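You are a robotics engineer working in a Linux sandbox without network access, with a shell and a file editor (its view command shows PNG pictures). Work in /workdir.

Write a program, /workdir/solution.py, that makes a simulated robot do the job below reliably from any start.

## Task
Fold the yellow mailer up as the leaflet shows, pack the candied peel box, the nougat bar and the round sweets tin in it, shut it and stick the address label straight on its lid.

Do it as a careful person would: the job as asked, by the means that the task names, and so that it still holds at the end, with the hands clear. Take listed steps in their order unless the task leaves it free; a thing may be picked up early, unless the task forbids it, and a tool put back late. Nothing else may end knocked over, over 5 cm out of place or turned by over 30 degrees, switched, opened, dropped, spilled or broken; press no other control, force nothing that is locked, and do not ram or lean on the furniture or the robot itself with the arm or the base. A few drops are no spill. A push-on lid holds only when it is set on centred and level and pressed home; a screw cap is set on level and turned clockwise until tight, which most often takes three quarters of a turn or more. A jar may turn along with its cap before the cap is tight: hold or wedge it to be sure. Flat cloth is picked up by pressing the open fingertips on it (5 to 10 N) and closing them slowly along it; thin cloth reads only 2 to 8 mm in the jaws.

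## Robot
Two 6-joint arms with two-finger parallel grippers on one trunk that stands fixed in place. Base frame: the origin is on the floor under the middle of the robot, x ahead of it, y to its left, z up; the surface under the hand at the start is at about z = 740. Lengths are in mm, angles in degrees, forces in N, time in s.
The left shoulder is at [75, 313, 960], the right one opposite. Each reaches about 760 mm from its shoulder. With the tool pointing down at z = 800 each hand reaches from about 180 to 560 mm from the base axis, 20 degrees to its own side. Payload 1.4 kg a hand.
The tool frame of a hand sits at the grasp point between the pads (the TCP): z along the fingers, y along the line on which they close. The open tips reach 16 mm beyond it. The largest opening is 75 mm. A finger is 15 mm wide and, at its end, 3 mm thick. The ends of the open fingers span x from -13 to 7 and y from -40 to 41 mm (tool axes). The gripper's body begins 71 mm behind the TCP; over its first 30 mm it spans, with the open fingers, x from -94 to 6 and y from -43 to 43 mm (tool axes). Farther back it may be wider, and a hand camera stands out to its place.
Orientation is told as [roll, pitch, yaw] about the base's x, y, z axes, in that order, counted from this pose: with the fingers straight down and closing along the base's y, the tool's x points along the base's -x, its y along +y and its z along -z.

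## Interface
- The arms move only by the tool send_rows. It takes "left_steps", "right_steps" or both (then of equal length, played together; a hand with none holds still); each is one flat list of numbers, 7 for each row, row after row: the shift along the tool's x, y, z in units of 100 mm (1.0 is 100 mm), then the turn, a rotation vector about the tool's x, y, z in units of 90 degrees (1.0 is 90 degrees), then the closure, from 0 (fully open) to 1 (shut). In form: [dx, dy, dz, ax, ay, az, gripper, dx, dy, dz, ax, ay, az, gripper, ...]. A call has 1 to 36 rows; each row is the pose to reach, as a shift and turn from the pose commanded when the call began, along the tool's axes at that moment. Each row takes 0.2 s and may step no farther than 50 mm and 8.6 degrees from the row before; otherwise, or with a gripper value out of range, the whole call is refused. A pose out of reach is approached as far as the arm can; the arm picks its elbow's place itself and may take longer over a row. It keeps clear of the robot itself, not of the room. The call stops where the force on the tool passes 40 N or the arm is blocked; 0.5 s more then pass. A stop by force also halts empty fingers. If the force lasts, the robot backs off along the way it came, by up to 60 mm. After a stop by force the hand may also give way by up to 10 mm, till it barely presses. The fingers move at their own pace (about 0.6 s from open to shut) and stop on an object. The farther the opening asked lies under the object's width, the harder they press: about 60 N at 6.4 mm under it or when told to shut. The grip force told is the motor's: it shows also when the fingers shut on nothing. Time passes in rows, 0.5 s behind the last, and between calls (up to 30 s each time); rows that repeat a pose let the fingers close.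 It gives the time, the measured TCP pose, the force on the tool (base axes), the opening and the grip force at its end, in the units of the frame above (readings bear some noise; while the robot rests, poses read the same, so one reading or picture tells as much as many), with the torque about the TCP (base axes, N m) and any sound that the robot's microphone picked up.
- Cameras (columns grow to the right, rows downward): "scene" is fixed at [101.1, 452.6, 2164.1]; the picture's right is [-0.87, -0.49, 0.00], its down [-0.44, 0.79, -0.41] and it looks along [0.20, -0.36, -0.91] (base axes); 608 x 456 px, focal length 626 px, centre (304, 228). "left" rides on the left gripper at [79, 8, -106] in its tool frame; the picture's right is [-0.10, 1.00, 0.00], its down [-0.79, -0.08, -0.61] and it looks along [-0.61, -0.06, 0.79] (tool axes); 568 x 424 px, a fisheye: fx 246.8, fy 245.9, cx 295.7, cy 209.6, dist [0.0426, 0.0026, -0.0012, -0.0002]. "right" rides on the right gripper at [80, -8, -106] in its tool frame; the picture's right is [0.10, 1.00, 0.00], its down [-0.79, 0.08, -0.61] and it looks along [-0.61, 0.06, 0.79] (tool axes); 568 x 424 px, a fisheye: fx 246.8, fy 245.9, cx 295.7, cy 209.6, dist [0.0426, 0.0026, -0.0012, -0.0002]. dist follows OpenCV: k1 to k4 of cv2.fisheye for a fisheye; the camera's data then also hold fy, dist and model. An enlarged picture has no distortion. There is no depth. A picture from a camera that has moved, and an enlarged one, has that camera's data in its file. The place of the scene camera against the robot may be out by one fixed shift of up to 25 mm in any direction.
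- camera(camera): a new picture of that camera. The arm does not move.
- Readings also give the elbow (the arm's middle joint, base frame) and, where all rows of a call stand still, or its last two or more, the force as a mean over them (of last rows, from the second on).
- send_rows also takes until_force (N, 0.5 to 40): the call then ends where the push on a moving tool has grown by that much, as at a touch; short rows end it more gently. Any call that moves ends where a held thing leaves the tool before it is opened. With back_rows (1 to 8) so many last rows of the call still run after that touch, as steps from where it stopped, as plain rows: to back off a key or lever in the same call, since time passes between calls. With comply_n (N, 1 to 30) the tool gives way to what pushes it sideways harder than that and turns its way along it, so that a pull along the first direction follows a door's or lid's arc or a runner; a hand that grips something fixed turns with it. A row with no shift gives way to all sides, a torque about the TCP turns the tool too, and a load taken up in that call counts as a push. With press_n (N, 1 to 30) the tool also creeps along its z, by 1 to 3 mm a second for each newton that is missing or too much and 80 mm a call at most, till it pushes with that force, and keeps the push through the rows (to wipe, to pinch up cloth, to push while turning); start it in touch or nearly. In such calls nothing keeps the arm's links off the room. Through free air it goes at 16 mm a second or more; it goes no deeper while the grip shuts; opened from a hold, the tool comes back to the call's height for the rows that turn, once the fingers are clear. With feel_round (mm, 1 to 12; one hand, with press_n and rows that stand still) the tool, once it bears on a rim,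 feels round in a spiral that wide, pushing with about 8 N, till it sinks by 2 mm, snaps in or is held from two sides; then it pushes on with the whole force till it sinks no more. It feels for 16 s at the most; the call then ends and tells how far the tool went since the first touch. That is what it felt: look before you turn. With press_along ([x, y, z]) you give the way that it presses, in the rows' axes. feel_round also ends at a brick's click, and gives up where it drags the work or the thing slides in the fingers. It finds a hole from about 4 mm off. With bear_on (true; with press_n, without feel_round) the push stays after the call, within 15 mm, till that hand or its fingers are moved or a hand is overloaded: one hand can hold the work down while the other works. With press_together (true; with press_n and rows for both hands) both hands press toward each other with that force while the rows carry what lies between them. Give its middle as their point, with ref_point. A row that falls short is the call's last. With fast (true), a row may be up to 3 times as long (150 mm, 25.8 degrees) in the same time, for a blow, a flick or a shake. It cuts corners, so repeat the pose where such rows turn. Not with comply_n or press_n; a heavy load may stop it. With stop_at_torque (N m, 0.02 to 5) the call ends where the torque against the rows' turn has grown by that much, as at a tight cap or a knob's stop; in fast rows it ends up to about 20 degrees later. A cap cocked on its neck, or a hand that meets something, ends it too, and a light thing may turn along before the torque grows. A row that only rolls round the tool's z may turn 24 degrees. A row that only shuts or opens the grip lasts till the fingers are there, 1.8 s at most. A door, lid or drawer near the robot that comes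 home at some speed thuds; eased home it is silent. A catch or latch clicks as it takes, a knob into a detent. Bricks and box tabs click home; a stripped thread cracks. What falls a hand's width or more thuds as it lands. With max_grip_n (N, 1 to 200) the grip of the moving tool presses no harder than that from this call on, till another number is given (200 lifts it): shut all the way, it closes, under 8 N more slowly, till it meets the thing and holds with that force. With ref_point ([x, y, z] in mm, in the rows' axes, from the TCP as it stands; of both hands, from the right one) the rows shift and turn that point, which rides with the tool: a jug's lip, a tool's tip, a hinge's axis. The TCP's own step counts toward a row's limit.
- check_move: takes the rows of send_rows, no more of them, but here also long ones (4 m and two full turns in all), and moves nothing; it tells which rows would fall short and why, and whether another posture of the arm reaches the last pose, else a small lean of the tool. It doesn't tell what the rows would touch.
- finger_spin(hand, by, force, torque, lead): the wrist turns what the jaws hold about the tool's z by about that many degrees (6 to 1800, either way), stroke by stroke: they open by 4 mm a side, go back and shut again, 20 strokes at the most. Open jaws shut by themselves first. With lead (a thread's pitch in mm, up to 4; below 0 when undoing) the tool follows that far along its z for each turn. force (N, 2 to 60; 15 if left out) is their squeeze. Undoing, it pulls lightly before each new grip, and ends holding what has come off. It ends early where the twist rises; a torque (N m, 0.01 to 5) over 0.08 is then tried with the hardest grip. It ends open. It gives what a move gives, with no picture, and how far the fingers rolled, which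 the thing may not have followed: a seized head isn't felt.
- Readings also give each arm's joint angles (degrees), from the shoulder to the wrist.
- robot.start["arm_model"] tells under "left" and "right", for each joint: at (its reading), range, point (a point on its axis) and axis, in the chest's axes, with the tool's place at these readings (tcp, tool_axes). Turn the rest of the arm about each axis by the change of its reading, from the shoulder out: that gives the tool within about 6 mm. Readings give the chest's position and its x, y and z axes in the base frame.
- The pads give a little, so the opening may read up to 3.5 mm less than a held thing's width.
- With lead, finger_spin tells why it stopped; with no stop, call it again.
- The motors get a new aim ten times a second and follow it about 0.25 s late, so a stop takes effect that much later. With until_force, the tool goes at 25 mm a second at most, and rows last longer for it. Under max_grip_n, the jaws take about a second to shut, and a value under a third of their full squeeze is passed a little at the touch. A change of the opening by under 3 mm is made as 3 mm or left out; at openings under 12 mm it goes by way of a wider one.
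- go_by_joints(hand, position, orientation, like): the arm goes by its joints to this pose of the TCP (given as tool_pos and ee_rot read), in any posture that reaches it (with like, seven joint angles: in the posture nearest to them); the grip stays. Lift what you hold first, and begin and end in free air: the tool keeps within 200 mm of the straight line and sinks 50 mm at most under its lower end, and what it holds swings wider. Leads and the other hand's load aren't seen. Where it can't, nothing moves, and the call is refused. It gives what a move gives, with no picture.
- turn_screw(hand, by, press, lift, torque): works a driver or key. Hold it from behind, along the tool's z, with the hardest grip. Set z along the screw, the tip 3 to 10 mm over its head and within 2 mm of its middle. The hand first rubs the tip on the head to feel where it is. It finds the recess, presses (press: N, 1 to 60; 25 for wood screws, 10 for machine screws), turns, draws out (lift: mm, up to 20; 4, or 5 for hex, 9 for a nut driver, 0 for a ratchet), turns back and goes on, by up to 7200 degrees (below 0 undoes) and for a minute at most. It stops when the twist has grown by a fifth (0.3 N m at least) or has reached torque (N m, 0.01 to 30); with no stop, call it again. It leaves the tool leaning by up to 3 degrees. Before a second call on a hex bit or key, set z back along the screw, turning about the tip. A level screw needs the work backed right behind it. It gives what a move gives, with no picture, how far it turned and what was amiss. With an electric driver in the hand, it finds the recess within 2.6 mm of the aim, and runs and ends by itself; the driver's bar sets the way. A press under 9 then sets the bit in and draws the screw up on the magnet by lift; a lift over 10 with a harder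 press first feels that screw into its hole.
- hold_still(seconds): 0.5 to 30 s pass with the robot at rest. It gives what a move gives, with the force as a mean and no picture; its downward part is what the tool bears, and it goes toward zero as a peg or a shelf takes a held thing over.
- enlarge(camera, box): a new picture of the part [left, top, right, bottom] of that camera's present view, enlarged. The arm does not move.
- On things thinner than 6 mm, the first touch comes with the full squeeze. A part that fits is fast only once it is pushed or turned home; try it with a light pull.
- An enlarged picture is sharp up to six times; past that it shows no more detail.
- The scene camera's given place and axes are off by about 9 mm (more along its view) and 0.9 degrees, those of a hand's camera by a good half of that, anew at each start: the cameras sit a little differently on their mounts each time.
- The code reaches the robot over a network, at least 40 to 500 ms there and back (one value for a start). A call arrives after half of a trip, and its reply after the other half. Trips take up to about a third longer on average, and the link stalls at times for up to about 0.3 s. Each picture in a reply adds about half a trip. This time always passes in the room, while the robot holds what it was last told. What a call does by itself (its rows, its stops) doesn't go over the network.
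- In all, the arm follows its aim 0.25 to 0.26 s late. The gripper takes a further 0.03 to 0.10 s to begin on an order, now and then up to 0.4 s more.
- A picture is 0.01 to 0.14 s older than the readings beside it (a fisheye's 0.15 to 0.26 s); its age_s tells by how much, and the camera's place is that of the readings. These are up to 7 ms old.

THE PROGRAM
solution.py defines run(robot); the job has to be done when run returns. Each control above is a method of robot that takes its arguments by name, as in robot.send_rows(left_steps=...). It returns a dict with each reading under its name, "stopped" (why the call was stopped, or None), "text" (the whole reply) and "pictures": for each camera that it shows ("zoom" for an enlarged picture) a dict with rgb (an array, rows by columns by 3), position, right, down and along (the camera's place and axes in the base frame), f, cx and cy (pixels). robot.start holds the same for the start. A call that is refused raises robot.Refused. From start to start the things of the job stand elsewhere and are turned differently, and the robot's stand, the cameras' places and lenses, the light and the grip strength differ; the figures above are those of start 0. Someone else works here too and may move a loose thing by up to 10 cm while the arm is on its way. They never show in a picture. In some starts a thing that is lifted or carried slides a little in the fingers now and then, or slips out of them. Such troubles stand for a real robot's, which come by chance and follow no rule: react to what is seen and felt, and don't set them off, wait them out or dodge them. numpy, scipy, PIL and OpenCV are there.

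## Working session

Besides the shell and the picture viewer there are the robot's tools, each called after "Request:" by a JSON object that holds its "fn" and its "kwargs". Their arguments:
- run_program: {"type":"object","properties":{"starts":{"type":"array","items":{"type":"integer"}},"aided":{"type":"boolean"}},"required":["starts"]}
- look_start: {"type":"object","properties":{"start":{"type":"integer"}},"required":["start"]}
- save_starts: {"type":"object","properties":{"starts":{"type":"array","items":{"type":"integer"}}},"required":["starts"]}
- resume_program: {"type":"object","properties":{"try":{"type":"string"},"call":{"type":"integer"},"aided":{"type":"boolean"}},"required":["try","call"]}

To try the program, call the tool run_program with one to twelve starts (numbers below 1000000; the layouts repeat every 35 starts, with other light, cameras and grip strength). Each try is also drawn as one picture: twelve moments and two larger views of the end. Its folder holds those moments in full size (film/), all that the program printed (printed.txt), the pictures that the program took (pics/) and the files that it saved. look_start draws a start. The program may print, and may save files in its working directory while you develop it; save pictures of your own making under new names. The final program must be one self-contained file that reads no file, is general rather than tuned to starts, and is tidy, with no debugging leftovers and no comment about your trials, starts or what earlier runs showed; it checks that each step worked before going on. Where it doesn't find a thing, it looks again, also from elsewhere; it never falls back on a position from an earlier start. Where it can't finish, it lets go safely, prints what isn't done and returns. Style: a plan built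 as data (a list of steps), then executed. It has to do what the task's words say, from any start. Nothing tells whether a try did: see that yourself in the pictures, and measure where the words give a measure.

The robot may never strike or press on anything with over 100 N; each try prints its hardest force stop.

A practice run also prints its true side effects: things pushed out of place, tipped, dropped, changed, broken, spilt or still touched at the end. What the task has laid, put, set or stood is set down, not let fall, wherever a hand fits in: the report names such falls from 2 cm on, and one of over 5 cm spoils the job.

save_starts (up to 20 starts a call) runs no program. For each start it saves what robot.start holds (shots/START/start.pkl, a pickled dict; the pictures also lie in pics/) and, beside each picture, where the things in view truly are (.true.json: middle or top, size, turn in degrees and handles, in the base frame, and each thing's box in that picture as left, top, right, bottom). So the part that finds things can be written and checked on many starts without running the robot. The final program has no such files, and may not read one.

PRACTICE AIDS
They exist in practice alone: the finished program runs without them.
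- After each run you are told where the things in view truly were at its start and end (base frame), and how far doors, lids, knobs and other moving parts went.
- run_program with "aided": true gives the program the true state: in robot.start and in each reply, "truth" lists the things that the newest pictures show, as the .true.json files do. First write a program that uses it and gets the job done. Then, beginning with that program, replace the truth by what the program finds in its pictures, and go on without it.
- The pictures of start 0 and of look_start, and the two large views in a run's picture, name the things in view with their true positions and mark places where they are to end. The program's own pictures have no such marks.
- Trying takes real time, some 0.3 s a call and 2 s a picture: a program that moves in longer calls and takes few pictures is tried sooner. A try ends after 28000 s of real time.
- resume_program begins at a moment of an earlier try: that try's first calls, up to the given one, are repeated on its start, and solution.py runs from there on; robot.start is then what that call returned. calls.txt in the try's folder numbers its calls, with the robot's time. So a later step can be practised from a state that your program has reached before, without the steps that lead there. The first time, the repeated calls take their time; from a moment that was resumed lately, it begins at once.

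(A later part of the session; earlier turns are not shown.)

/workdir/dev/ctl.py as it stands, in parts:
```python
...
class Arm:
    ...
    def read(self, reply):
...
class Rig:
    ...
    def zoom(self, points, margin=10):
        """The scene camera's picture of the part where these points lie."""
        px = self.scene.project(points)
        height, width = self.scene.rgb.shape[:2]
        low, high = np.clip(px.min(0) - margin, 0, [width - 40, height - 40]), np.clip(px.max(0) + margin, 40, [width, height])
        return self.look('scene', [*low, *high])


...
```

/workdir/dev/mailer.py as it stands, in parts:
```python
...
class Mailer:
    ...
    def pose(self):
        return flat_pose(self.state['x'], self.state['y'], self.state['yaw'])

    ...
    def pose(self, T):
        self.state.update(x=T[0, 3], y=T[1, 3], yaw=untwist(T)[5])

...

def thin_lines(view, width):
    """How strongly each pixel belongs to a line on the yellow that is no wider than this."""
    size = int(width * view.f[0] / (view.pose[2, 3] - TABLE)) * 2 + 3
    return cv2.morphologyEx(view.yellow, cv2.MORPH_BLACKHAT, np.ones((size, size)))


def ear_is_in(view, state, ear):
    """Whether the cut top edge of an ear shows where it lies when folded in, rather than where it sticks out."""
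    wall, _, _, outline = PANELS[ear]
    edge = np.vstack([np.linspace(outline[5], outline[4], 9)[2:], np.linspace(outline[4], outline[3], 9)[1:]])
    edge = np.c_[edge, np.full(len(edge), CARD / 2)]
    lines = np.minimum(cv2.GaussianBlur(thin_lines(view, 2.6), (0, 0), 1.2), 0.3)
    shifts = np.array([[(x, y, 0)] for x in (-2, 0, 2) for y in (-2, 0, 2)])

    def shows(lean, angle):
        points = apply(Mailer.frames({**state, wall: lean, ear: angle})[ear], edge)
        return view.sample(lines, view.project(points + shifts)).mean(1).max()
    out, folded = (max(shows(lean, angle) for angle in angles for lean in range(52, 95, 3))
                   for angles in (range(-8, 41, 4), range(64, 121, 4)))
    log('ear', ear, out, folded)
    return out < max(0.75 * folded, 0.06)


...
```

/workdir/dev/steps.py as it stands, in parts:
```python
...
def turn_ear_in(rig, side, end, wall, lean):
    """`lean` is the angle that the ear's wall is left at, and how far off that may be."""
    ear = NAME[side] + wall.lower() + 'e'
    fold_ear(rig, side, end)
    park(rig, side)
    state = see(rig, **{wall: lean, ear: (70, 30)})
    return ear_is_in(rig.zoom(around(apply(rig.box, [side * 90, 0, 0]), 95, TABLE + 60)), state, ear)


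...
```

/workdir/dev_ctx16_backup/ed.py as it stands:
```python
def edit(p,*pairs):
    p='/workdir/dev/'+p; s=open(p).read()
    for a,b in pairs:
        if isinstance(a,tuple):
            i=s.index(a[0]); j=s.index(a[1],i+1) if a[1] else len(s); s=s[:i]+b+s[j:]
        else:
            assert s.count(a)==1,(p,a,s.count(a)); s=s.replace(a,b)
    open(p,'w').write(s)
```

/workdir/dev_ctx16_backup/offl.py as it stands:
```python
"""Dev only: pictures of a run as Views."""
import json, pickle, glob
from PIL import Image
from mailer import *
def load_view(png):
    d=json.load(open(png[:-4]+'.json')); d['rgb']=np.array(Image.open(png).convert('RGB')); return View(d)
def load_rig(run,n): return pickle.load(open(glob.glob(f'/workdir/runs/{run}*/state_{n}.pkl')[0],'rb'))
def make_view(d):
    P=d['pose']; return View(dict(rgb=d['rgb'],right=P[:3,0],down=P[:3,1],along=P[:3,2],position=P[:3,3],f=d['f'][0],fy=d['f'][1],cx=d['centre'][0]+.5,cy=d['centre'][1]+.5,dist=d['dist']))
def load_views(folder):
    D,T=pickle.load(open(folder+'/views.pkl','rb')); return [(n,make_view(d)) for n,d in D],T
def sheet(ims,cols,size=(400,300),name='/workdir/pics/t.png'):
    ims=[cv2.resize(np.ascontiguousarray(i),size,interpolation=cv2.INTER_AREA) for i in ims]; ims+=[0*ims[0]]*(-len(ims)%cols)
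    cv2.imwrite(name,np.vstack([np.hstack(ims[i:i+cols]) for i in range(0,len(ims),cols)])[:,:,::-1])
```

```bash
cd /workdir && python3 - <<'E'
import sys; sys.path.insert(0,'dev')
from ed import edit
edit('mailer.py',("def ear_is_in(view, state, ear):","def ear_is_in(view, split, state, ear):"),
("""    lines = np.minimum(cv2.GaussianBlur(thin_lines(view, 2.6), (0, 0), 1.2), 0.3)
""","""    on_card = cv2.dilate(np.uint8(view.yellow > split[0]), line_kernel(view, 2.6))
    lines = np.minimum(cv2.GaussianBlur(thin_lines(view, 2.6) * on_card, (0, 0), 1.2), 0.3)
"""),
('''def thin_lines(view, width):
    """How strongly each pixel belongs to a line on the yellow that is no wider than this."""
    size = int(width * view.f[0] / (view.pose[2, 3] - TABLE)) * 2 + 3
    return cv2.morphologyEx(view.yellow, cv2.MORPH_BLACKHAT, np.ones((size, size)))
''','''def line_kernel(view, width):
    size = int(width * view.f[0] / (view.pose[2, 3] - TABLE)) * 2 + 3
    return np.ones((size, size))


def thin_lines(view, width):
    """How strongly each pixel belongs to a line on the yellow that is no wider than this."""
    return cv2.morphologyEx(view.yellow, cv2.MORPH_BLACKHAT, line_kernel(view, width))
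'''))
edit('steps.py',("TABLE + 60)), state, ear)","TABLE + 60)), rig.split, state, ear)"))
E
cat > /tmp/a.py <<'E'
import sys,re,os; sys.path.insert(0,'dev')
from offl import *
import mailer
out=[]
mailer.log=lambda *a:out.append(a[2:])
for r in sorted(glob.glob('runs/091_*')):
    L=open(r+'/log.txt').read().splitlines()
    calls=[l for l in open(r+'/calls.txt').read().splitlines()]
    for i,l in enumerate(L):
        if l.startswith('ear '):
            n=int(L[i-1].split()[0]); ear=l.split()[1]
            d,state,spans,split,truth=pickle.load(open(f'{r}/see_{n:04d}.pkl','rb'))
            pics=sorted(glob.glob(r+'/pics/*zoom.png'))
            k=[j for j,p in enumerate(pics) if Image.open(p).size==d['rgb'].shape[1::-1] and np.array_equal(np.array(Image.open(p).convert('RGB')),d['rgb'])]
            if not k: continue
            v=load_view(pics[k[0]+1]); v.pose=d['pose']
            a=ear_is_in(v,split,state,ear); s=f'{r[14:]} {l[4:8]} old {float(l.split()[2]):.3f} {float(l.split()[3]):.3f} new {out[-1][0]:.3f} {out[-1][1]:.3f} {a}'
            if ear[1]=='f':
                e2=ear[0]+'be'; ear_is_in(v,(-9,),state,e2); b=ear_is_in(v,split,state,e2); s+=f' || out-ear old {out[-2][0]:.3f} {out[-2][1]:.3f} new {out[-1][0]:.3f} {out[-1][1]:.3f} {b}'
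            print(s)
E
python3 /tmp/a.py
```

```text
115 lfe  old 0.053 0.286 new 0.053 0.286 True || out-ear old 0.078 0.092 new 0.078 0.092 False
115 lbe  old 0.057 0.249 new 0.057 0.249 True
115 rfe  old 0.056 0.191 new 0.047 0.170 True || out-ear old 0.051 0.063 new 0.013 0.049 True
115 rbe  old 0.056 0.059 new 0.009 0.046 True
135 lfe  old 0.044 0.292 new 0.044 0.292 True || out-ear old 0.072 0.084 new 0.070 0.084 False
135 lbe  old 0.062 0.263 new 0.062 0.263 True
135 rfe  old 0.081 0.077 new 0.000 0.053 True || out-ear old 0.031 0.048 new 0.015 0.019 True
135 rfe  old 0.076 0.077 new 0.000 0.053 True || out-ear old 0.034 0.048 new 0.015 0.023 True
135 rfe  old 0.072 0.080 new 0.000 0.058 True || out-ear old 0.029 0.050 new 0.013 0.018 True
135 rfe  old 0.079 0.078 new 0.000 0.055 True || out-ear old 0.030 0.049 new 0.013 0.017 True
148 lfe  old 0.009 0.015 new 0.004 0.008 True || out-ear old 0.263 0.061 new 0.263 0.061 False
148 lbe  old 0.040 0.100 new 0.040 0.100 True
148 rfe  old 0.028 0.272 new 0.028 0.272 True || out-ear old 0.204 0.055 new 0.204 0.047 False
148 rbe  old 0.076 0.273 new 0.076 0.273 True
149 lfe  old 0.058 0.291 new 0.058 0.291 True || out-ear old 0.131 0.079 new 0.131 0.079 False
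149 lbe  old 0.066 0.297 new 0.066 0.297 True
149 rfe  old 0.013 0.012 new 0.000 0.005 True || out-ear old 0.235 0.069 new 0.235 0.069 False
149 rbe  old 0.034 0.225 new 0.034 0.225 True
162 lfe  old 0.056 0.277 new 0.056 0.277 True || out-ear old 0.120 0.080 new 0.120 0.080 False
162 lbe  old 0.065 0.291 new 0.065 0.291 True
162 rfe  old 0.018 0.018 new 0.007 0.006 True || out-ear old 0.043 0.040 new 0.038 0.034 True
162 rbe  old 0.036 0.037 new 0.029 0.032 True
28 lfe  old 0.080 0.274 new 0.080 0.274 True || out-ear old 0.096 0.100 new 0.096 0.100 False
28 lbe  old 0.105 0.091 new 0.105 0.091 False
28 lbe  old 0.032 0.195 new 0.032 0.195 True
28 rfe  old 0.050 0.152 new 0.050 0.152 True || out-ear old 0.134 0.204 new 0.002 0.091 True
28 rbe  old 0.144 0.209 new 0.003 0.114 True
30 lfe  old 0.035 0.296 new 0.031 0.296 True || out-ear old 0.129 0.131 new 0.128 0.131 False
30 lbe  old 0.019 0.131 new 0.017 0.130 True
30 rfe  old 0.025 0.277 new 0.024 0.277 True || out-ear old 0.183 0.106 new 0.179 0.106 False
30 rbe  old 0.032 0.253 new 0.031 0.253 True
47 lfe  old 0.029 0.293 new 0.026 0.293 True || out-ear old 0.128 0.124 new 0.128 0.124 False
47 lbe  old 0.020 0.142 new 0.017 0.142 True
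47 rfe  old 0.015 0.277 new 0.014 0.277 True || out-ear old 0.184 0.098 new 0.184 0.098 False
47 rbe  old 0.042 0.239 new 0.040 0.239 True
65 lfe  old 0.058 0.274 new 0.058 0.274 True || out-ear old 0.038 0.043 new 0.031 0.024 True
65 lbe  old 0.042 0.043 new 0.034 0.025 True
65 rfe  old 0.032 0.271 new 0.032 0.271 True || out-ear old 0.158 0.066 new 0.158 0.066 False
65 rbe  old 0.033 0.291 new 0.032 0.291 True
```

```bash
cd /workdir && cat solution.py && python3 dev/build.py && cp final.py /tmp/final_092.py && seq 0 3 | xargs -P 8 -n 1 python3 dev/dryall.py 2 40 2>&1 | tail -5
```

```text
import sys; sys.path.insert(0,'/workdir/dev')
from steps import *
from harness import execute
def run(robot):
    execute(robot,Rig,PLAN)
lines 2235 long 0 twice set()
unused []
unknown set()
2 EXC AttributeError("'Dry' object has no attribute 'split'") ['turn_ear_in:95']
0 EXC AttributeError("'Dry' object has no attribute 'split'") ['turn_ear_in:95']
1 EXC AttributeError("'Dry' object has no attribute 'split'") ['turn_ear_in:95']
3 EXC AttributeError("'Dry' object has no attribute 'split'") ['turn_ear_in:95']
```

Request:
{"fn": "run_program", "kwargs": {"starts": [123,135,210,211,212,213,214,215,216,217,218,219], "aided": true}}

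```text
start 123: the program ran to its end; ended at 1517 s after 687 calls; force stops 0; side effects: none; picture: runs/092_start123/film.png
truly, at the start (base frame, mm): yellow mailer middle [387.0, -3.0, 741.0], turned -113.0 degrees; candied peel box middle [334.0, 364.0, 757.0], turned 102.0 degrees; yellow mailer inside top [390.0, -5.0, 743.0], turned -113.0 degrees; nougat bar middle [257.0, 342.0, 757.0], turned 109.0 degrees; round sweets tin middle [411.0, 386.0, 757.0], turned 106.0 degrees; address label middle [371.0, -424.0, 815.0], turned -82.0 degrees; yellow mailer right outer wall middle [337.0, -118.0, 741.0], turned to -0.0 degrees (shut 90.0, open 0.0); yellow mailer right wall top middle [321.0, -155.0, 741.0], turned to 0.0 degrees (shut 90.0, open 0.0); yellow mailer right front ear middle [262.0, -68.0, 741.0], turned to -0.0 degrees (shut 90.0, open 0.0); yellow mailer right inner wall middle [306.0, -191.0, 741.0], turned to 0.0 degrees (shut 90.0, open 0.0); yellow mailer right back ear middle [425.0, -139.0, 741.0], turned to 0.0 degrees (shut 90.0, open 0.0); yellow mailer left front ear middle [348.0, 132.0, 741.0], turned to -0.0 degrees (shut 90.0, open 0.0); order board middle [334.0, 364.0, 744.0], turned 106.0 degrees; yellow mailer left inner wall middle [468.0, 184.0, 741.0], turned to 0.0 degrees (shut 90.0, open 0.0); yellow mailer front wall middle [304.0, 32.0, 741.0], turned to 0.0 degrees (shut 90.0, open 0.0); yellow mailer left wall top middle [452.0, 148.0, 741.0], turned to 0.0 degrees (shut 90.0, open 0.0)
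truly, at the end (base frame, mm): yellow mailer middle [425.0, 23.0, 741.0], turned -65.0 degrees; nougat bar middle [415.0, 25.0, 768.0], turned 113.0 degrees; address label middle [437.0, 2.0, 814.0], turned -67.0 degrees; label feeder middle [413.0, -418.0, 777.0], turned -82.0 degrees; order board middle [334.0, 364.0, 744.0], turned 106.0 degrees; yellow mailer left wall top middle [389.0, 101.0, 815.0], turned to 90.0 degrees (shut 90.0, open 0.0); yellow mailer left outer wall middle [388.0, 104.0, 778.0], turned to 89.6 degrees (shut 90.0, open 0.0); yellow mailer left inner wall middle [391.0, 97.0, 779.0], turned to 89.5 degrees (shut 90.0, open 0.0); yellow mailer left lid wing middle [394.0, 94.0, 785.0], turned to 89.2 degrees (shut 90.0, open 0.0)
truly, parts that move: yellow mailer right outer wall turns from 90 (shut) to 0 (open) degrees: -0 at the start, -0 to 90.4 on the way, 89.6 at the end; yellow mailer right wall top turns from 90 (shut) to 0 (open) degrees: 0 at the start, -0.5 to 90.3 on the way, 90 at the end; yellow mailer right front ear turns from 90 (shut) to 0 (open) degrees: -0 at the start, -5.4 to 163.3 on the way, 89.9 at the end; yellow mailer right inner wall turns from 90 (shut) to 0 (open) degrees: 0 at the start, 0 to 131.5 on the way, 89.5 at the end; yellow mailer right back ear turns from 90 (shut) to 0 (open) degrees: 0 at the start, -7.8 to 169.1 on the way, 90 at the end; yellow mailer left front ear turns from 90 (shut) to 0 (open) degrees: -0 at the start, -5.4 to 170.9 on the way, 89.9 at the end; yellow mailer left inner wall turns from 90 (shut) to 0 (open) degrees: 0 at the start, 0 to 126 on the way, 89.5 at the end; yellow mailer front wall turns from 90 (shut) to 0 (open) degrees: 0 at the start, 0 to 138.7 on the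 way, 89.3 at the end
all done

start 135: the program ran to its end; ended at 1026 s after 536 calls; force stops 0; side effects: none; picture: runs/092_start135/film.png
truly, at the start (base frame, mm): yellow mailer middle [380.0, -89.0, 741.0], turned -116.0 degrees; candied peel box middle [397.0, 297.0, 757.0], turned -65.0 degrees; yellow mailer inside top [384.0, -90.0, 743.0], turned -116.0 degrees; nougat bar middle [467.0, 336.0, 757.0], turned -58.0 degrees; round sweets tin middle [327.0, 259.0, 757.0], turned -61.0 degrees; address label middle [372.0, -456.0, 815.0], turned -62.0 degrees; yellow mailer right front ear middle [253.0, -148.0, 741.0], turned to -0.0 degrees (shut 90.0, open 0.0); yellow mailer front wall middle [299.0, -49.0, 741.0], turned to 0.0 degrees (shut 90.0, open 0.0); yellow mailer left front ear middle [348.0, 48.0, 741.0], turned to -0.0 degrees (shut 90.0, open 0.0); yellow mailer right outer wall middle [326.0, -201.0, 741.0], turned to -0.0 degrees (shut 90.0, open 0.0); yellow mailer right wall top middle [308.0, -237.0, 741.0], turned to 0.0 degrees (shut 90.0, open 0.0); yellow mailer right back ear middle [413.0, -226.0, 741.0], turned to 0.0 degrees (shut 90.0, open 0.0); yellow mailer back wall middle [462.0, -128.0, 741.0], turned to -0.0 degrees (shut 90.0, open 0.0); yellow mailer right inner wall middle [291.0, -272.0, 741.0], turned to 0.0 degrees (shut 90.0, open 0.0); yellow mailer left wall top middle [452.0, 60.0, 741.0], turned to 0.0 degrees (shut 90.0, open 0.0); yellow mailer left inner wall middle [470.0, 95.0, 741.0], turned to 0.0 degrees (shut 90.0, open 0.0)
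truly, at the end (base frame, mm): yellow mailer middle [383.0, 21.0, 741.0], turned -90.0 degrees; candied peel box middle [366.0, 233.0, 757.0], turned 0.0 degrees; yellow mailer inside top [387.0, 21.0, 743.0], turned -90.0 degrees; nougat bar middle [467.0, 336.0, 757.0], turned -58.0 degrees; round sweets tin middle [374.0, -12.0, 751.0], turned 18.0 degrees; address label middle [372.0, -456.0, 815.0], turned -62.0 degrees; label feeder middle [410.0, -436.0, 777.0], turned -62.0 degrees; order board middle [397.0, 297.0, 744.0], turned -61.0 degrees; yellow mailer left lid wing middle [439.0, 126.0, 866.0], turned to 1.1 degrees (shut 90.0, open 0.0); yellow mailer left wall top middle [383.0, 107.0, 815.0], turned to 86.5 degrees (shut 90.0, open 0.0); yellow mailer left front ear middle [352.0, 106.0, 777.0], turned to 89.5 degrees (shut 90.0, open 0.0); yellow mailer left outer wall middle [383.0, 110.0, 778.0], turned to 89.6 degrees (shut 90.0, open 0.0)
truly, parts that move: yellow mailer right front ear turns from 90 (shut) to 0 (open) degrees: -0 at the start, -4.9 to 163.2 on the way, 89.5 at the end; yellow mailer front wall turns from 90 (shut) to 0 (open) degrees: 0 at the start, 0 to 138.3 on the way, 89.1 at the end; yellow mailer left front ear turns from 90 (shut) to 0 (open) degrees: -0 at the start, -4.9 to 157.5 on the way, 89.5 at the end; yellow mailer right outer wall turns from 90 (shut) to 0 (open) degrees: -0 at the start, -0.1 to 90.4 on the way, 89.6 at the end; yellow mailer right wall top turns from 90 (shut) to 0 (open) degrees: 0 at the start, -0.4 to 90.5 on the way, 89.7 at the end; yellow mailer right back ear turns from 90 (shut) to 0 (open) degrees: 0 at the start, -6.7 to 155.6 on the way, 89.5 at the end; yellow mailer back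 wall turns from 90 (shut) to 0 (open) degrees: -0 at the start, -0 to 139.5 on the way, 89 at the end; yellow mailer right inner wall turns from 90 (shut) to 0 (open) degrees: 0 at the start, 0 to 131.5 on the way, 89.8 at the end
stopped 19 Trouble('the mailer is not to be seen')

start 210: the program ran to its end; ended at 1253 s after 574 calls; force stops 0; side effects: none; picture: runs/092_start210/film.png
truly, at the start (base frame, mm): yellow mailer middle [423.0, -43.0, 741.0], turned -100.0 degrees; candied peel box middle [534.0, 341.0, 757.0], turned -175.0 degrees; yellow mailer inside top [427.0, -44.0, 743.0], turned -100.0 degrees; nougat bar middle [547.0, 262.0, 757.0], turned -168.0 degrees; round sweets tin middle [522.0, 420.0, 757.0], turned -171.0 degrees; address label middle [373.0, -462.0, 815.0], turned -88.0 degrees; yellow mailer right front ear middle [316.0, -135.0, 741.0], turned to -0.0 degrees (shut 90.0, open 0.0); yellow mailer front wall middle [334.0, -27.0, 741.0], turned to 0.0 degrees (shut 90.0, open 0.0); yellow mailer right outer wall middle [400.0, -166.0, 741.0], turned to -0.0 degrees (shut 90.0, open 0.0); yellow mailer right wall top middle [393.0, -206.0, 741.0], turned to 0.0 degrees (shut 90.0, open 0.0); yellow mailer right inner wall middle [386.0, -244.0, 741.0], turned to 0.0 degrees (shut 90.0, open 0.0); yellow mailer right back ear middle [491.0, -167.0, 741.0], turned to 0.0 degrees (shut 90.0, open 0.0); yellow mailer left front ear middle [355.0, 80.0, 741.0], turned to -0.0 degrees (shut 90.0, open 0.0); yellow mailer back wall middle [512.0, -60.0, 741.0], turned to -0.0 degrees (shut 90.0, open 0.0); yellow mailer left outer wall middle [445.0, 79.0, 741.0], turned to -0.0 degrees (shut 90.0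, open 0.0); yellow mailer right lid wing middle [580.0, -178.0, 741.0], turned to 0.0 degrees (shut 90.0, open 0.0)
truly, at the end (base frame, mm): nougat bar middle [423.0, 32.0, 768.0], turned 114.0 degrees; address label middle [440.0, 11.0, 814.0], turned -66.0 degrees; label feeder middle [416.0, -460.0, 777.0], turned -88.0 degrees; order board middle [534.0, 341.0, 744.0], turned -171.0 degrees; yellow mailer left wall top middle [394.0, 107.0, 815.0], turned to 88.4 degrees (shut 90.0, open 0.0); yellow mailer left outer wall middle [392.0, 110.0, 778.0], turned to 89.6 degrees (shut 90.0, open 0.0); yellow mailer left front ear middle [366.0, 94.0, 777.0], turned to 89.6 degrees (shut 90.0, open 0.0); yellow mailer left inner wall middle [395.0, 103.0, 779.0], turned to 91.1 degrees (shut 90.0, open 0.0); yellow mailer left lid wing middle [399.0, 100.0, 785.0], turned to 89.3 degrees (shut 90.0, open 0.0)
truly, parts that move: yellow mailer right front ear turns from 90 (shut) to 0 (open) degrees: -0 at the start, -4 to 164 on the way, 89.7 at the end; yellow mailer front wall turns from 90 (shut) to 0 (open) degrees: 0 at the start, 0 to 137.7 on the way, 89.3 at the end; yellow mailer right outer wall turns from 90 (shut) to 0 (open) degrees: -0 at the start, -0 to 90.4 on the way, 89.6 at the end; yellow mailer right wall top turns from 90 (shut) to 0 (open) degrees: 0 at the start, -0.4 to 90.1 on the way, 89.8 at the end; yellow mailer right inner wall turns from 90 (shut) to 0 (open) degrees: 0 at the start, 0 to 131.6 on the way, 89.7 at the end; yellow mailer right back ear turns from 90 (shut) to 0 (open) degrees: 0 at the start, -6.7 to 161.4 on the way, 89.5 at the end; yellow mailer left front ear turns from 90 (shut) to 0 (open) degrees: -0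 at the start, -4 to 159.7 on the way, 89.6 at the end; yellow mailer back wall turns from 90 (shut) to 0 (open) degrees: -0 at the start, -0 to 139.5 on the way, 91 at the end
all done

start 211: the program ran to its end; ended at 1129 s after 562 calls; force stops 0; side effects: none; picture: runs/092_start211/film.png
truly, at the start (base frame, mm): yellow mailer middle [364.0, -58.0, 741.0], turned -70.0 degrees; candied peel box middle [401.0, 362.0, 757.0], turned -128.0 degrees; yellow mailer inside top [368.0, -56.0, 743.0], turned -70.0 degrees; nougat bar middle [467.0, 317.0, 757.0], turned -121.0 degrees; round sweets tin middle [334.0, 407.0, 757.0], turned -124.0 degrees; address label middle [409.0, -397.0, 815.0], turned -105.0 degrees; yellow mailer front wall middle [279.0, -88.0, 741.0], turned to 0.0 degrees (shut 90.0, open 0.0); yellow mailer left front ear middle [243.0, 15.0, 741.0], turned to -0.0 degrees (shut 90.0, open 0.0); yellow mailer left inner wall middle [295.0, 134.0, 741.0], turned to 0.0 degrees (shut 90.0, open 0.0); yellow mailer right front ear middle [317.0, -190.0, 741.0], turned to -0.0 degrees (shut 90.0, open 0.0); yellow mailer left outer wall middle [322.0, 60.0, 741.0], turned to -0.0 degrees (shut 90.0, open 0.0); yellow mailer left wall top middle [308.0, 97.0, 741.0], turned to 0.0 degrees (shut 90.0, open 0.0); yellow mailer right outer wall middle [407.0, -175.0, 741.0], turned to -0.0 degrees (shut 90.0, open 0.0); yellow mailer back wall middle [449.0, -27.0, 741.0], turned to -0.0 degrees (shut 90.0, open 0.0); yellow mailer left back ear middle [411.0, 75.0, 741.0], turned to 0.0 degrees (shut 90.0, open 0.0); yellow mailer right wall top middle [420.0, -213.0, 741.0], turned to 0.0 degrees (shut 90.0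, open 0.0)
truly, at the end (base frame, mm): yellow mailer middle [413.0, 30.0, 741.0], turned -89.0 degrees; nougat bar middle [414.0, 34.0, 768.0], turned 90.0 degrees; address label middle [421.0, 8.0, 814.0], turned -89.0 degrees; label feeder middle [451.0, -409.0, 777.0], turned -105.0 degrees; order board middle [401.0, 362.0, 744.0], turned -124.0 degrees; yellow mailer left wall top middle [411.0, 116.0, 815.0], turned to 88.5 degrees (shut 90.0, open 0.0); yellow mailer left outer wall middle [411.0, 119.0, 778.0], turned to 89.6 degrees (shut 90.0, open 0.0)
truly, parts that move: yellow mailer front wall turns from 90 (shut) to 0 (open) degrees: 0 at the start, 0 to 138.3 on the way, 89.3 at the end; yellow mailer left front ear turns from 90 (shut) to 0 (open) degrees: -0 at the start, -4.8 to 167.4 on the way, 89.5 at the end; yellow mailer left inner wall turns from 90 (shut) to 0 (open) degrees: 0 at the start, 0 to 125.6 on the way, 91 at the end; yellow mailer right front ear turns from 90 (shut) to 0 (open) degrees: -0 at the start, -4.8 to 163.3 on the way, 89.6 at the end; yellow mailer left outer wall turns from 90 (shut) to 0 (open) degrees: -0 at the start, -0 to 91.6 on the way, 89.6 at the end; yellow mailer left wall top turns from 90 (shut) to 0 (open) degrees: 0 at the start, -0.5 to 90.3 on the way, 88.5 at the end; yellow mailer right outer wall turns from 90 (shut) to 0 (open) degrees: -0 at the start, -0.1 to 90.4 on the way, 89.6 at the end; yellow mailer back wall turns from 90 (shut) to 0 (open) degrees: -0 at the start, -0 to 138.4 on the way, 91 at the end
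all done

start 212: the program ran to its end; ended at 1093 s after 568 calls; force stops 0; side effects: none; picture: runs/092_start212/film.png
truly, at the start (base frame, mm): yellow mailer middle [426.0, -100.0, 741.0], turned -74.0 degrees; candied peel box middle [516.0, 342.0, 757.0], turned -22.0 degrees; yellow mailer inside top [430.0, -99.0, 743.0], turned -74.0 degrees; nougat bar middle [540.0, 418.0, 757.0], turned -15.0 degrees; round sweets tin middle [492.0, 266.0, 757.0], turned -18.0 degrees; address label middle [364.0, -429.0, 815.0], turned -81.0 degrees; yellow mailer front wall middle [339.0, -125.0, 741.0], turned to 0.0 degrees (shut 90.0, open 0.0); yellow mailer left front ear middle [310.0, -20.0, 741.0], turned to -0.0 degrees (shut 90.0, open 0.0); yellow mailer left outer wall middle [391.0, 20.0, 741.0], turned to -0.0 degrees (shut 90.0, open 0.0); yellow mailer left wall top middle [380.0, 58.0, 741.0], turned to 0.0 degrees (shut 90.0, open 0.0); yellow mailer right front ear middle [370.0, -230.0, 741.0], turned to -0.0 degrees (shut 90.0, open 0.0); yellow mailer left inner wall middle [370.0, 96.0, 741.0], turned to 0.0 degrees (shut 90.0, open 0.0); yellow mailer back wall middle [513.0, -75.0, 741.0], turned to -0.0 degrees (shut 90.0, open 0.0); yellow mailer right outer wall middle [460.0, -220.0, 741.0], turned to -0.0 degrees (shut 90.0, open 0.0); yellow mailer left back ear middle [481.0, 29.0, 741.0], turned to 0.0 degrees (shut 90.0, open 0.0); yellow mailer right wall top middle [471.0, -259.0, 741.0], turned to 0.0 degrees (shut 90.0, open 0.0)
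truly, at the end (base frame, mm): nougat bar middle [385.0, 7.0, 768.0], turned -67.0 degrees; address label middle [404.0, -10.0, 814.0], turned -67.0 degrees; label feeder middle [406.0, -423.0, 777.0], turned -81.0 degrees; order board middle [516.0, 342.0, 744.0], turned -18.0 degrees; yellow mailer left wall top middle [360.0, 87.0, 815.0], turned to 87.9 degrees (shut 90.0, open 0.0); yellow mailer left outer wall middle [359.0, 90.0, 778.0], turned to 89.6 degrees (shut 90.0, open 0.0)
truly, parts that move: yellow mailer front wall turns from 90 (shut) to 0 (open) degrees: 0 at the start, 0 to 139.1 on the way, 89.3 at the end; yellow mailer left front ear turns from 90 (shut) to 0 (open) degrees: -0 at the start, -6.1 to 169.5 on the way, 89.8 at the end; yellow mailer left outer wall turns from 90 (shut) to 0 (open) degrees: -0 at the start, -0 to 91.6 on the way, 89.6 at the end; yellow mailer left wall top turns from 90 (shut) to 0 (open) degrees: 0 at the start, -0.4 to 90.5 on the way, 87.9 at the end; yellow mailer right front ear turns from 90 (shut) to 0 (open) degrees: -0 at the start, -6.1 to 162.8 on the way, 89.6 at the end; yellow mailer left inner wall turns from 90 (shut) to 0 (open) degrees: 0 at the start, 0 to 125 on the way, 91.5 at the end; yellow mailer back wall turns from 90 (shut) to 0 (open) degrees: -0 at the start, -0 to 139.5 on the way, 91 at the end; yellow mailer right outer wall turns from 90 (shut) to 0 (open) degrees: -0 at the start, -0.1 to 90.4 on the way, 89.6 at the end
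all done

start 213: the program ran to its end; ended at 1113 s after 543 calls; force stops 0; side effects: none; picture: runs/092_start213/film.png
truly, at the start (base frame, mm): yellow mailer middle [444.0, -46.0, 741.0], turned -58.0 degrees; candied peel box middle [415.0, 360.0, 757.0], turned 104.0 degrees; yellow mailer inside top [448.0, -44.0, 743.0], turned -58.0 degrees; nougat bar middle [339.0, 335.0, 757.0], turned 111.0 degrees; round sweets tin middle [491.0, 385.0, 757.0], turned 108.0 degrees; address label middle [469.0, -386.0, 815.0], turned -90.0 degrees; label feeder middle [512.0, -386.0, 777.0], turned -90.0 degrees; order board middle [415.0, 360.0, 744.0], turned 108.0 degrees; yellow mailer right front ear middle [427.0, -186.0, 741.0], turned to -0.0 degrees (shut 90.0, open 0.0); yellow mailer right inner wall middle [553.0, -218.0, 741.0], turned to 0.0 degrees (shut 90.0, open 0.0); yellow mailer front wall middle [368.0, -94.0, 741.0], turned to 0.0 degrees (shut 90.0, open 0.0); yellow mailer right wall top middle [533.0, -185.0, 741.0], turned to 0.0 degrees (shut 90.0, open 0.0); yellow mailer right outer wall middle [511.0, -152.0, 741.0], turned to -0.0 degrees (shut 90.0, open 0.0); yellow mailer left inner wall middle [335.0, 127.0, 741.0], turned to 0.0 degrees (shut 90.0, open 0.0)
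truly, at the end (base frame, mm): nougat bar middle [398.0, 9.0, 768.0], turned 87.0 degrees; address label middle [407.0, -16.0, 814.0], turned -93.0 degrees; order board middle [415.0, 360.0, 744.0], turned 108.0 degrees; label feeder middle [512.0, -386.0, 777.0], turned -90.0 degrees; yellow mailer left wall top middle [405.0, 93.0, 815.0], turned to 88.8 degrees (shut 90.0, open 0.0); yellow mailer left outer wall middle [406.0, 97.0, 778.0], turned to 89.6 degrees (shut 90.0, open 0.0); yellow mailer left inner wall middle [405.0, 90.0, 779.0], turned to 90.6 degrees (shut 90.0, open 0.0); yellow mailer left lid wing middle [407.0, 85.0, 785.0], turned to 89.2 degrees (shut 90.0, open 0.0)
truly, parts that move: yellow mailer right front ear turns from 90 (shut) to 0 (open) degrees: -0 at the start, -6.1 to 163.2 on the way, 89.5 at the end; yellow mailer right inner wall turns from 90 (shut) to 0 (open) degrees: 0 at the start, 0 to 131.5 on the way, 89.6 at the end; yellow mailer front wall turns from 90 (shut) to 0 (open) degrees: 0 at the start, 0 to 139.1 on the way, 89.3 at the end; yellow mailer right wall top turns from 90 (shut) to 0 (open) degrees: 0 at the start, -0.5 to 90.1 on the way, 89.8 at the end; yellow mailer right outer wall turns from 90 (shut) to 0 (open) degrees: -0 at the start, -0.1 to 90.4 on the way, 89.6 at the end; yellow mailer left inner wall turns from 90 (shut) to 0 (open) degrees: 0 at the start, -0.1 to 125.9 on the way, 90.6 at the end; yellow mailer left outer wall turns from 90 (shut) to 0 (open) degrees: -0 at the start, -0 to 91.1 on the way, 89.6 at the end; yellow mailer left wall top turns from 90 (shut) to 0 (open) degrees: 0 at the start, -0.6 to 90.3 on the way, 88.8 at the end
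all done

start 214: the program ran to its end; ended at 1341 s after 562 calls; force stops 0; side effects: none; picture: runs/092_start214/film.png
truly, at the start (base frame, mm): yellow mailer middle [312.0, 138.0, 741.0], turned -106.0 degrees; candied peel box middle [298.0, 523.0, 757.0], turned -96.0 degrees; yellow mailer inside top [316.0, 137.0, 743.0], turned -106.0 degrees; nougat bar middle [378.0, 520.0, 757.0], turned -89.0 degrees; round sweets tin middle [219.0, 526.0, 757.0], turned -92.0 degrees; address label middle [332.0, -235.0, 815.0], turned -85.0 degrees; yellow mailer right outer wall middle [278.0, 18.0, 741.0], turned to -0.0 degrees (shut 90.0, open 0.0); yellow mailer right wall top middle [267.0, -20.0, 741.0], turned to 0.0 degrees (shut 90.0, open 0.0); yellow mailer right front ear middle [197.0, 58.0, 741.0], turned to -0.0 degrees (shut 90.0, open 0.0); yellow mailer left inner wall middle [369.0, 335.0, 741.0], turned to 0.0 degrees (shut 90.0, open 0.0); yellow mailer right inner wall middle [256.0, -58.0, 741.0], turned to 0.0 degrees (shut 90.0, open 0.0); yellow mailer left wall top middle [358.0, 297.0, 741.0], turned to 0.0 degrees (shut 90.0, open 0.0); yellow mailer right back ear middle [368.0, 9.0, 741.0], turned to 0.0 degrees (shut 90.0, open 0.0); yellow mailer left front ear middle [257.0, 268.0, 741.0], turned to -0.0 degrees (shut 90.0, open 0.0); yellow mailer left outer wall middle [347.0, 259.0, 741.0], turned to -0.0 degrees (shut 90.0, open 0.0); yellow mailer front wall middle [226.0, 163.0, 741.0], turned to 0.0 degrees (shut 90.0, open 0.0)
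truly, at the end (base frame, mm): yellow mailer middle [400.0, 15.0, 741.0], turned -91.0 degrees; address label middle [402.0, -4.0, 814.0], turned -91.0 degrees; order board middle [299.0, 523.0, 744.0], turned -92.0 degrees; label feeder middle [375.0, -231.0, 777.0], turned -85.0 degrees; yellow mailer left wall top middle [401.0, 100.0, 815.0], turned to 86.6 degrees (shut 90.0, open 0.0); yellow mailer left front ear middle [370.0, 100.0, 777.0], turned to 89.5 degrees (shut 90.0, open 0.0); lemon-print tea towel middle [630.0, 428.0, 763.0], its own corners [[583.0, 539.0, 741.0], [635.0, 480.0, 741.0], [747.0, 386.0, 741.0], [560.0, 473.0, 741.0]], 19% lying open; yellow mailer left outer wall middle [401.0, 103.0, 778.0], turned to 89.6 degrees (shut 90.0, open 0.0); yellow mailer left inner wall middle [401.0, 96.0, 779.0], turned to 92.9 degrees (shut 90.0, open 0.0)
truly, parts that move: yellow mailer right outer wall turns from 90 (shut) to 0 (open) degrees: -0 at the start, -0 to 90.4 on the way, 89.6 at the end; yellow mailer right wall top turns from 90 (shut) to 0 (open) degrees: 0 at the start, -0.3 to 92 on the way, 91 at the end; yellow mailer right front ear turns from 90 (shut) to 0 (open) degrees: -0 at the start, -4.2 to 164.6 on the way, 89.9 at the end; yellow mailer left inner wall turns from 90 (shut) to 0 (open) degrees: 0 at the start, 0 to 122.9 on the way, 92.9 at the end; yellow mailer right inner wall turns from 90 (shut) to 0 (open) degrees: 0 at the start, 0 to 134.1 on the way, 88.5 at the end; yellow mailer left wall top turns from 90 (shut) to 0 (open) degrees: 0 at the start, -0.3 to 88.5 on the way, 86.6 at the end; yellow mailer right back ear turns from 90 (shut) to 0 (open) degrees: 0 at the start, -7.5 to 161.8 on the way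, 89.7 at the end; yellow mailer left front ear turns from 90 (shut) to 0 (open) degrees: -0 at the start, -4.2 to 162.2 on the way, 89.5 at the end
all done

start 215: the program ran to its end; ended at 1337 s after 590 calls; force stops 0; side effects: none; picture: runs/092_start215/film.png
truly, at the start (base frame, mm): yellow mailer middle [391.0, 70.0, 741.0], turned -109.0 degrees; candied peel box middle [471.0, 428.0, 757.0], turned -23.0 degrees; yellow mailer inside top [395.0, 68.0, 743.0], turned -109.0 degrees; nougat bar middle [496.0, 504.0, 757.0], turned -16.0 degrees; round sweets tin middle [446.0, 352.0, 757.0], turned -19.0 degrees; address label middle [383.0, -334.0, 815.0], turned -84.0 degrees; label feeder middle [425.0, -330.0, 777.0], turned -84.0 degrees; yellow mailer right inner wall middle [323.0, -123.0, 741.0], turned to 0.0 degrees (shut 90.0, open 0.0); yellow mailer right wall top middle [336.0, -86.0, 741.0], turned to 0.0 degrees (shut 90.0, open 0.0); yellow mailer right outer wall middle [349.0, -48.0, 741.0], turned to -0.0 degrees (shut 90.0, open 0.0); yellow mailer right back ear middle [439.0, -63.0, 741.0], turned to 0.0 degrees (shut 90.0, open 0.0); order board middle [471.0, 428.0, 744.0], turned -19.0 degrees; yellow mailer right lid wing middle [525.0, -88.0, 741.0], turned to 0.0 degrees (shut 90.0, open 0.0); yellow mailer right front ear middle [271.0, -3.0, 741.0], turned to -0.0 degrees (shut 90.0, open 0.0); yellow mailer left front ear middle [343.0, 202.0, 741.0], turned to -0.0 degrees (shut 90.0, open 0.0)
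truly, at the end (base frame, mm): yellow mailer middle [414.0, 10.0, 741.0], turned -68.0 degrees; yellow mailer inside top [417.0, 11.0, 743.0], turned -68.0 degrees; nougat bar middle [405.0, 7.0, 768.0], turned -69.0 degrees; address label middle [421.0, -7.0, 814.0], turned -68.0 degrees; label feeder middle [425.0, -330.0, 777.0], turned -84.0 degrees; order board middle [471.0, 428.0, 744.0], turned -19.0 degrees; yellow mailer left wall top middle [381.0, 88.0, 815.0], turned to 87.5 degrees (shut 90.0, open 0.0); yellow mailer left outer wall middle [380.0, 92.0, 778.0], turned to 89.6 degrees (shut 90.0, open 0.0)
truly, parts that move: yellow mailer right inner wall turns from 90 (shut) to 0 (open) degrees: 0 at the start, 0 to 132.9 on the way, 89.8 at the end; yellow mailer right wall top turns from 90 (shut) to 0 (open) degrees: 0 at the start, -0.4 to 90.7 on the way, 89.6 at the end; yellow mailer right outer wall turns from 90 (shut) to 0 (open) degrees: -0 at the start, -0.1 to 90.4 on the way, 89.6 at the end; yellow mailer right back ear turns from 90 (shut) to 0 (open) degrees: 0 at the start, -7.8 to 160.3 on the way, 89.5 at the end; yellow mailer right lid wing turns from 90 (shut) to 0 (open) degrees: 0 at the start, 0 to 152.3 on the way, 89.8 at the end; yellow mailer right front ear turns from 90 (shut) to 0 (open) degrees: -0 at the start, -6.5 to 162.9 on the way, 89.6 at the end; yellow mailer left front ear turns from 90 (shut) to 0 (open) degrees: -0 at the start, -6.5 to 169.7 on the way, 89.8 at the end; yellow mailer left inner wall turns from 90 (shut) to 0 (open) degrees: 0 at the start, 0 to 125.6 on the way, 92 at the end
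all done

start 216: the program ran to its end; ended at 1273 s after 544 calls; force stops 0; side effects: none; picture: runs/092_start216/film.png
truly, at the start (base frame, mm): yellow mailer middle [356.0, 56.0, 741.0], turned -71.0 degrees; candied peel box middle [445.0, 372.0, 757.0], turned 95.0 degrees; yellow mailer inside top [360.0, 57.0, 743.0], turned -71.0 degrees; nougat bar middle [366.0, 359.0, 757.0], turned 102.0 degrees; round sweets tin middle [524.0, 385.0, 757.0], turned 99.0 degrees; address label middle [416.0, -367.0, 815.0], turned -83.0 degrees; yellow mailer right front ear middle [307.0, -76.0, 741.0], turned to -0.0 degrees (shut 90.0, open 0.0); yellow mailer front wall middle [271.0, 27.0, 741.0], turned to -0.0 degrees (shut 90.0, open 0.0); yellow mailer right outer wall middle [396.0, -63.0, 741.0], turned to -0.0 degrees (shut 90.0, open 0.0); yellow mailer right wall top middle [409.0, -100.0, 741.0], turned to 0.0 degrees (shut 90.0, open 0.0); yellow mailer right inner wall middle [421.0, -138.0, 741.0], turned to 0.0 degrees (shut 90.0, open 0.0); yellow mailer left front ear middle [237.0, 131.0, 741.0], turned to -0.0 degrees (shut 90.0, open 0.0); yellow mailer right back ear middle [475.0, -19.0, 741.0], turned to -0.0 degrees (shut 90.0, open 0.0); yellow mailer back wall middle [442.0, 85.0, 741.0], turned to -0.0 degrees (shut 90.0, open 0.0); yellow mailer left outer wall middle [316.0, 174.0, 741.0], turned to -0.0 degrees (shut 90.0, open 0.0); yellow mailer left wall top middle [304.0, 212.0, 741.0], turned to 0.0 degrees (shut 90.0, open 0.0)
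truly, at the end (base frame, mm): yellow mailer middle [397.0, 7.0, 741.0], turned -91.0 degrees; nougat bar middle [388.0, 11.0, 768.0], turned 89.0 degrees; address label middle [400.0, -10.0, 814.0], turned -90.0 degrees; label feeder middle [459.0, -362.0, 777.0], turned -83.0 degrees; order board middle [456.0, 370.0, 744.0], turned 104.0 degrees; yellow mailer left wall top middle [398.0, 92.0, 815.0], turned to 89.3 degrees (shut 90.0, open 0.0); yellow mailer left front ear middle [368.0, 93.0, 777.0], turned to 89.5 degrees (shut 90.0, open 0.0)
truly, parts that move: yellow mailer right front ear turns from 90 (shut) to 0 (open) degrees: -0 at the start, -5.3 to 162.7 on the way, 89.6 at the end; yellow mailer front wall turns from 90 (shut) to 0 (open) degrees: -0 at the start, -0 to 138.6 on the way, 89.3 at the end; yellow mailer right outer wall turns from 90 (shut) to 0 (open) degrees: -0 at the start, -0.1 to 90.4 on the way, 89.6 at the end; yellow mailer right wall top turns from 90 (shut) to 0 (open) degrees: 0 at the start, -0.4 to 89.9 on the way, 89.7 at the end; yellow mailer right inner wall turns from 90 (shut) to 0 (open) degrees: 0 at the start, 0 to 133.1 on the way, 89.8 at the end; yellow mailer left front ear turns from 90 (shut) to 0 (open) degrees: -0 at the start, -5.3 to 172 on the way, 89.5 at the end; yellow mailer right back ear turns from 90 (shut) to 0 (open) degrees: -0 at the start, -8.5 to 163 on the way, 89.5 at the end; yellow mailer back wall turns from 90 (shut) to 0 (open) degrees: -0 at the start, -0 to 140.3 on the way, 91 at the end
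all done

start 217: the program ran to its end; ended at 1237 s after 597 calls; force stops 1, the hardest at 40 N; side effects: none; picture: runs/092_start217/film.png
truly, at the start (base frame, mm): yellow mailer middle [415.0, -40.0, 741.0], turned -110.0 degrees; candied peel box middle [424.0, 333.0, 757.0], turned -99.0 degrees; yellow mailer inside top [419.0, -41.0, 743.0], turned -110.0 degrees; nougat bar middle [504.0, 326.0, 757.0], turned -92.0 degrees; round sweets tin middle [344.0, 341.0, 757.0], turned -95.0 degrees; address label middle [446.0, -431.0, 815.0], turned -78.0 degrees; yellow mailer right front ear middle [294.0, -111.0, 741.0], turned to -0.0 degrees (shut 90.0, open 0.0); yellow mailer right outer wall middle [372.0, -157.0, 741.0], turned to -0.0 degrees (shut 90.0, open 0.0); yellow mailer front wall middle [331.0, -9.0, 741.0], turned to 0.0 degrees (shut 90.0, open 0.0); yellow mailer right wall top middle [359.0, -194.0, 741.0], turned to 0.0 degrees (shut 90.0, open 0.0); yellow mailer right inner wall middle [345.0, -231.0, 741.0], turned to 0.0 degrees (shut 90.0, open 0.0); yellow mailer right back ear middle [461.0, -173.0, 741.0], turned to 0.0 degrees (shut 90.0, open 0.0); yellow mailer back wall middle [500.0, -71.0, 741.0], turned to -0.0 degrees (shut 90.0, open 0.0); yellow mailer left front ear middle [369.0, 93.0, 741.0], turned to -0.0 degrees (shut 90.0, open 0.0); yellow mailer left outer wall middle [458.0, 78.0, 741.0], turned to -0.0 degrees (shut 90.0, open 0.0); yellow mailer left wall top middle [472.0, 115.0, 741.0], turned to 0.0 degrees (shut 90.0, open 0.0)
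truly, at the end (base frame, mm): yellow mailer middle [416.0, 17.0, 741.0], turned -69.0 degrees; nougat bar middle [415.0, 13.0, 768.0], turned 111.0 degrees; address label middle [427.0, 0.0, 814.0], turned -70.0 degrees; order board middle [424.0, 333.0, 744.0], turned -95.0 degrees; label feeder middle [488.0, -422.0, 777.0], turned -78.0 degrees; yellow mailer left wall top middle [386.0, 97.0, 815.0], turned to 89.6 degrees (shut 90.0, open 0.0); yellow mailer left outer wall middle [385.0, 100.0, 778.0], turned to 89.6 degrees (shut 90.0, open 0.0); yellow mailer left front ear middle [358.0, 86.0, 777.0], turned to 89.5 degrees (shut 90.0, open 0.0); yellow mailer left inner wall middle [387.0, 93.0, 779.0], turned to 89.8 degrees (shut 90.0, open 0.0)
truly, parts that move: yellow mailer right front ear turns from 90 (shut) to 0 (open) degrees: -0 at the start, -3.6 to 162.8 on the way, 89.7 at the end; yellow mailer right outer wall turns from 90 (shut) to 0 (open) degrees: -0 at the start, -0.1 to 90.4 on the way, 89.6 at the end; yellow mailer front wall turns from 90 (shut) to 0 (open) degrees: 0 at the start, 0 to 137.5 on the way, 89.3 at the end; yellow mailer right wall top turns from 90 (shut) to 0 (open) degrees: 0 at the start, -0.5 to 90.4 on the way, 89.8 at the end; yellow mailer right inner wall turns from 90 (shut) to 0 (open) degrees: 0 at the start, 0 to 133.4 on the way, 89.6 at the end; yellow mailer right back ear turns from 90 (shut) to 0 (open) degrees: 0 at the start, -6.7 to 164.8 on the way, 89.6 at the end; yellow mailer back wall turns from 90 (shut) to 0 (open) degrees: -0 at the start, -0 to 139.5 on the way, 91 at the end; yellow mailer left front ear turns from 90 (shut) to 0 (open) degrees: -0 at the start, -3.6 to 160.4 on the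 way, 89.5 at the end
all done

start 218: the program ran to its end; ended at 333 s after 180 calls; force stops 1, the hardest at 40 N; side effects: none; picture: runs/092_start218/film.png
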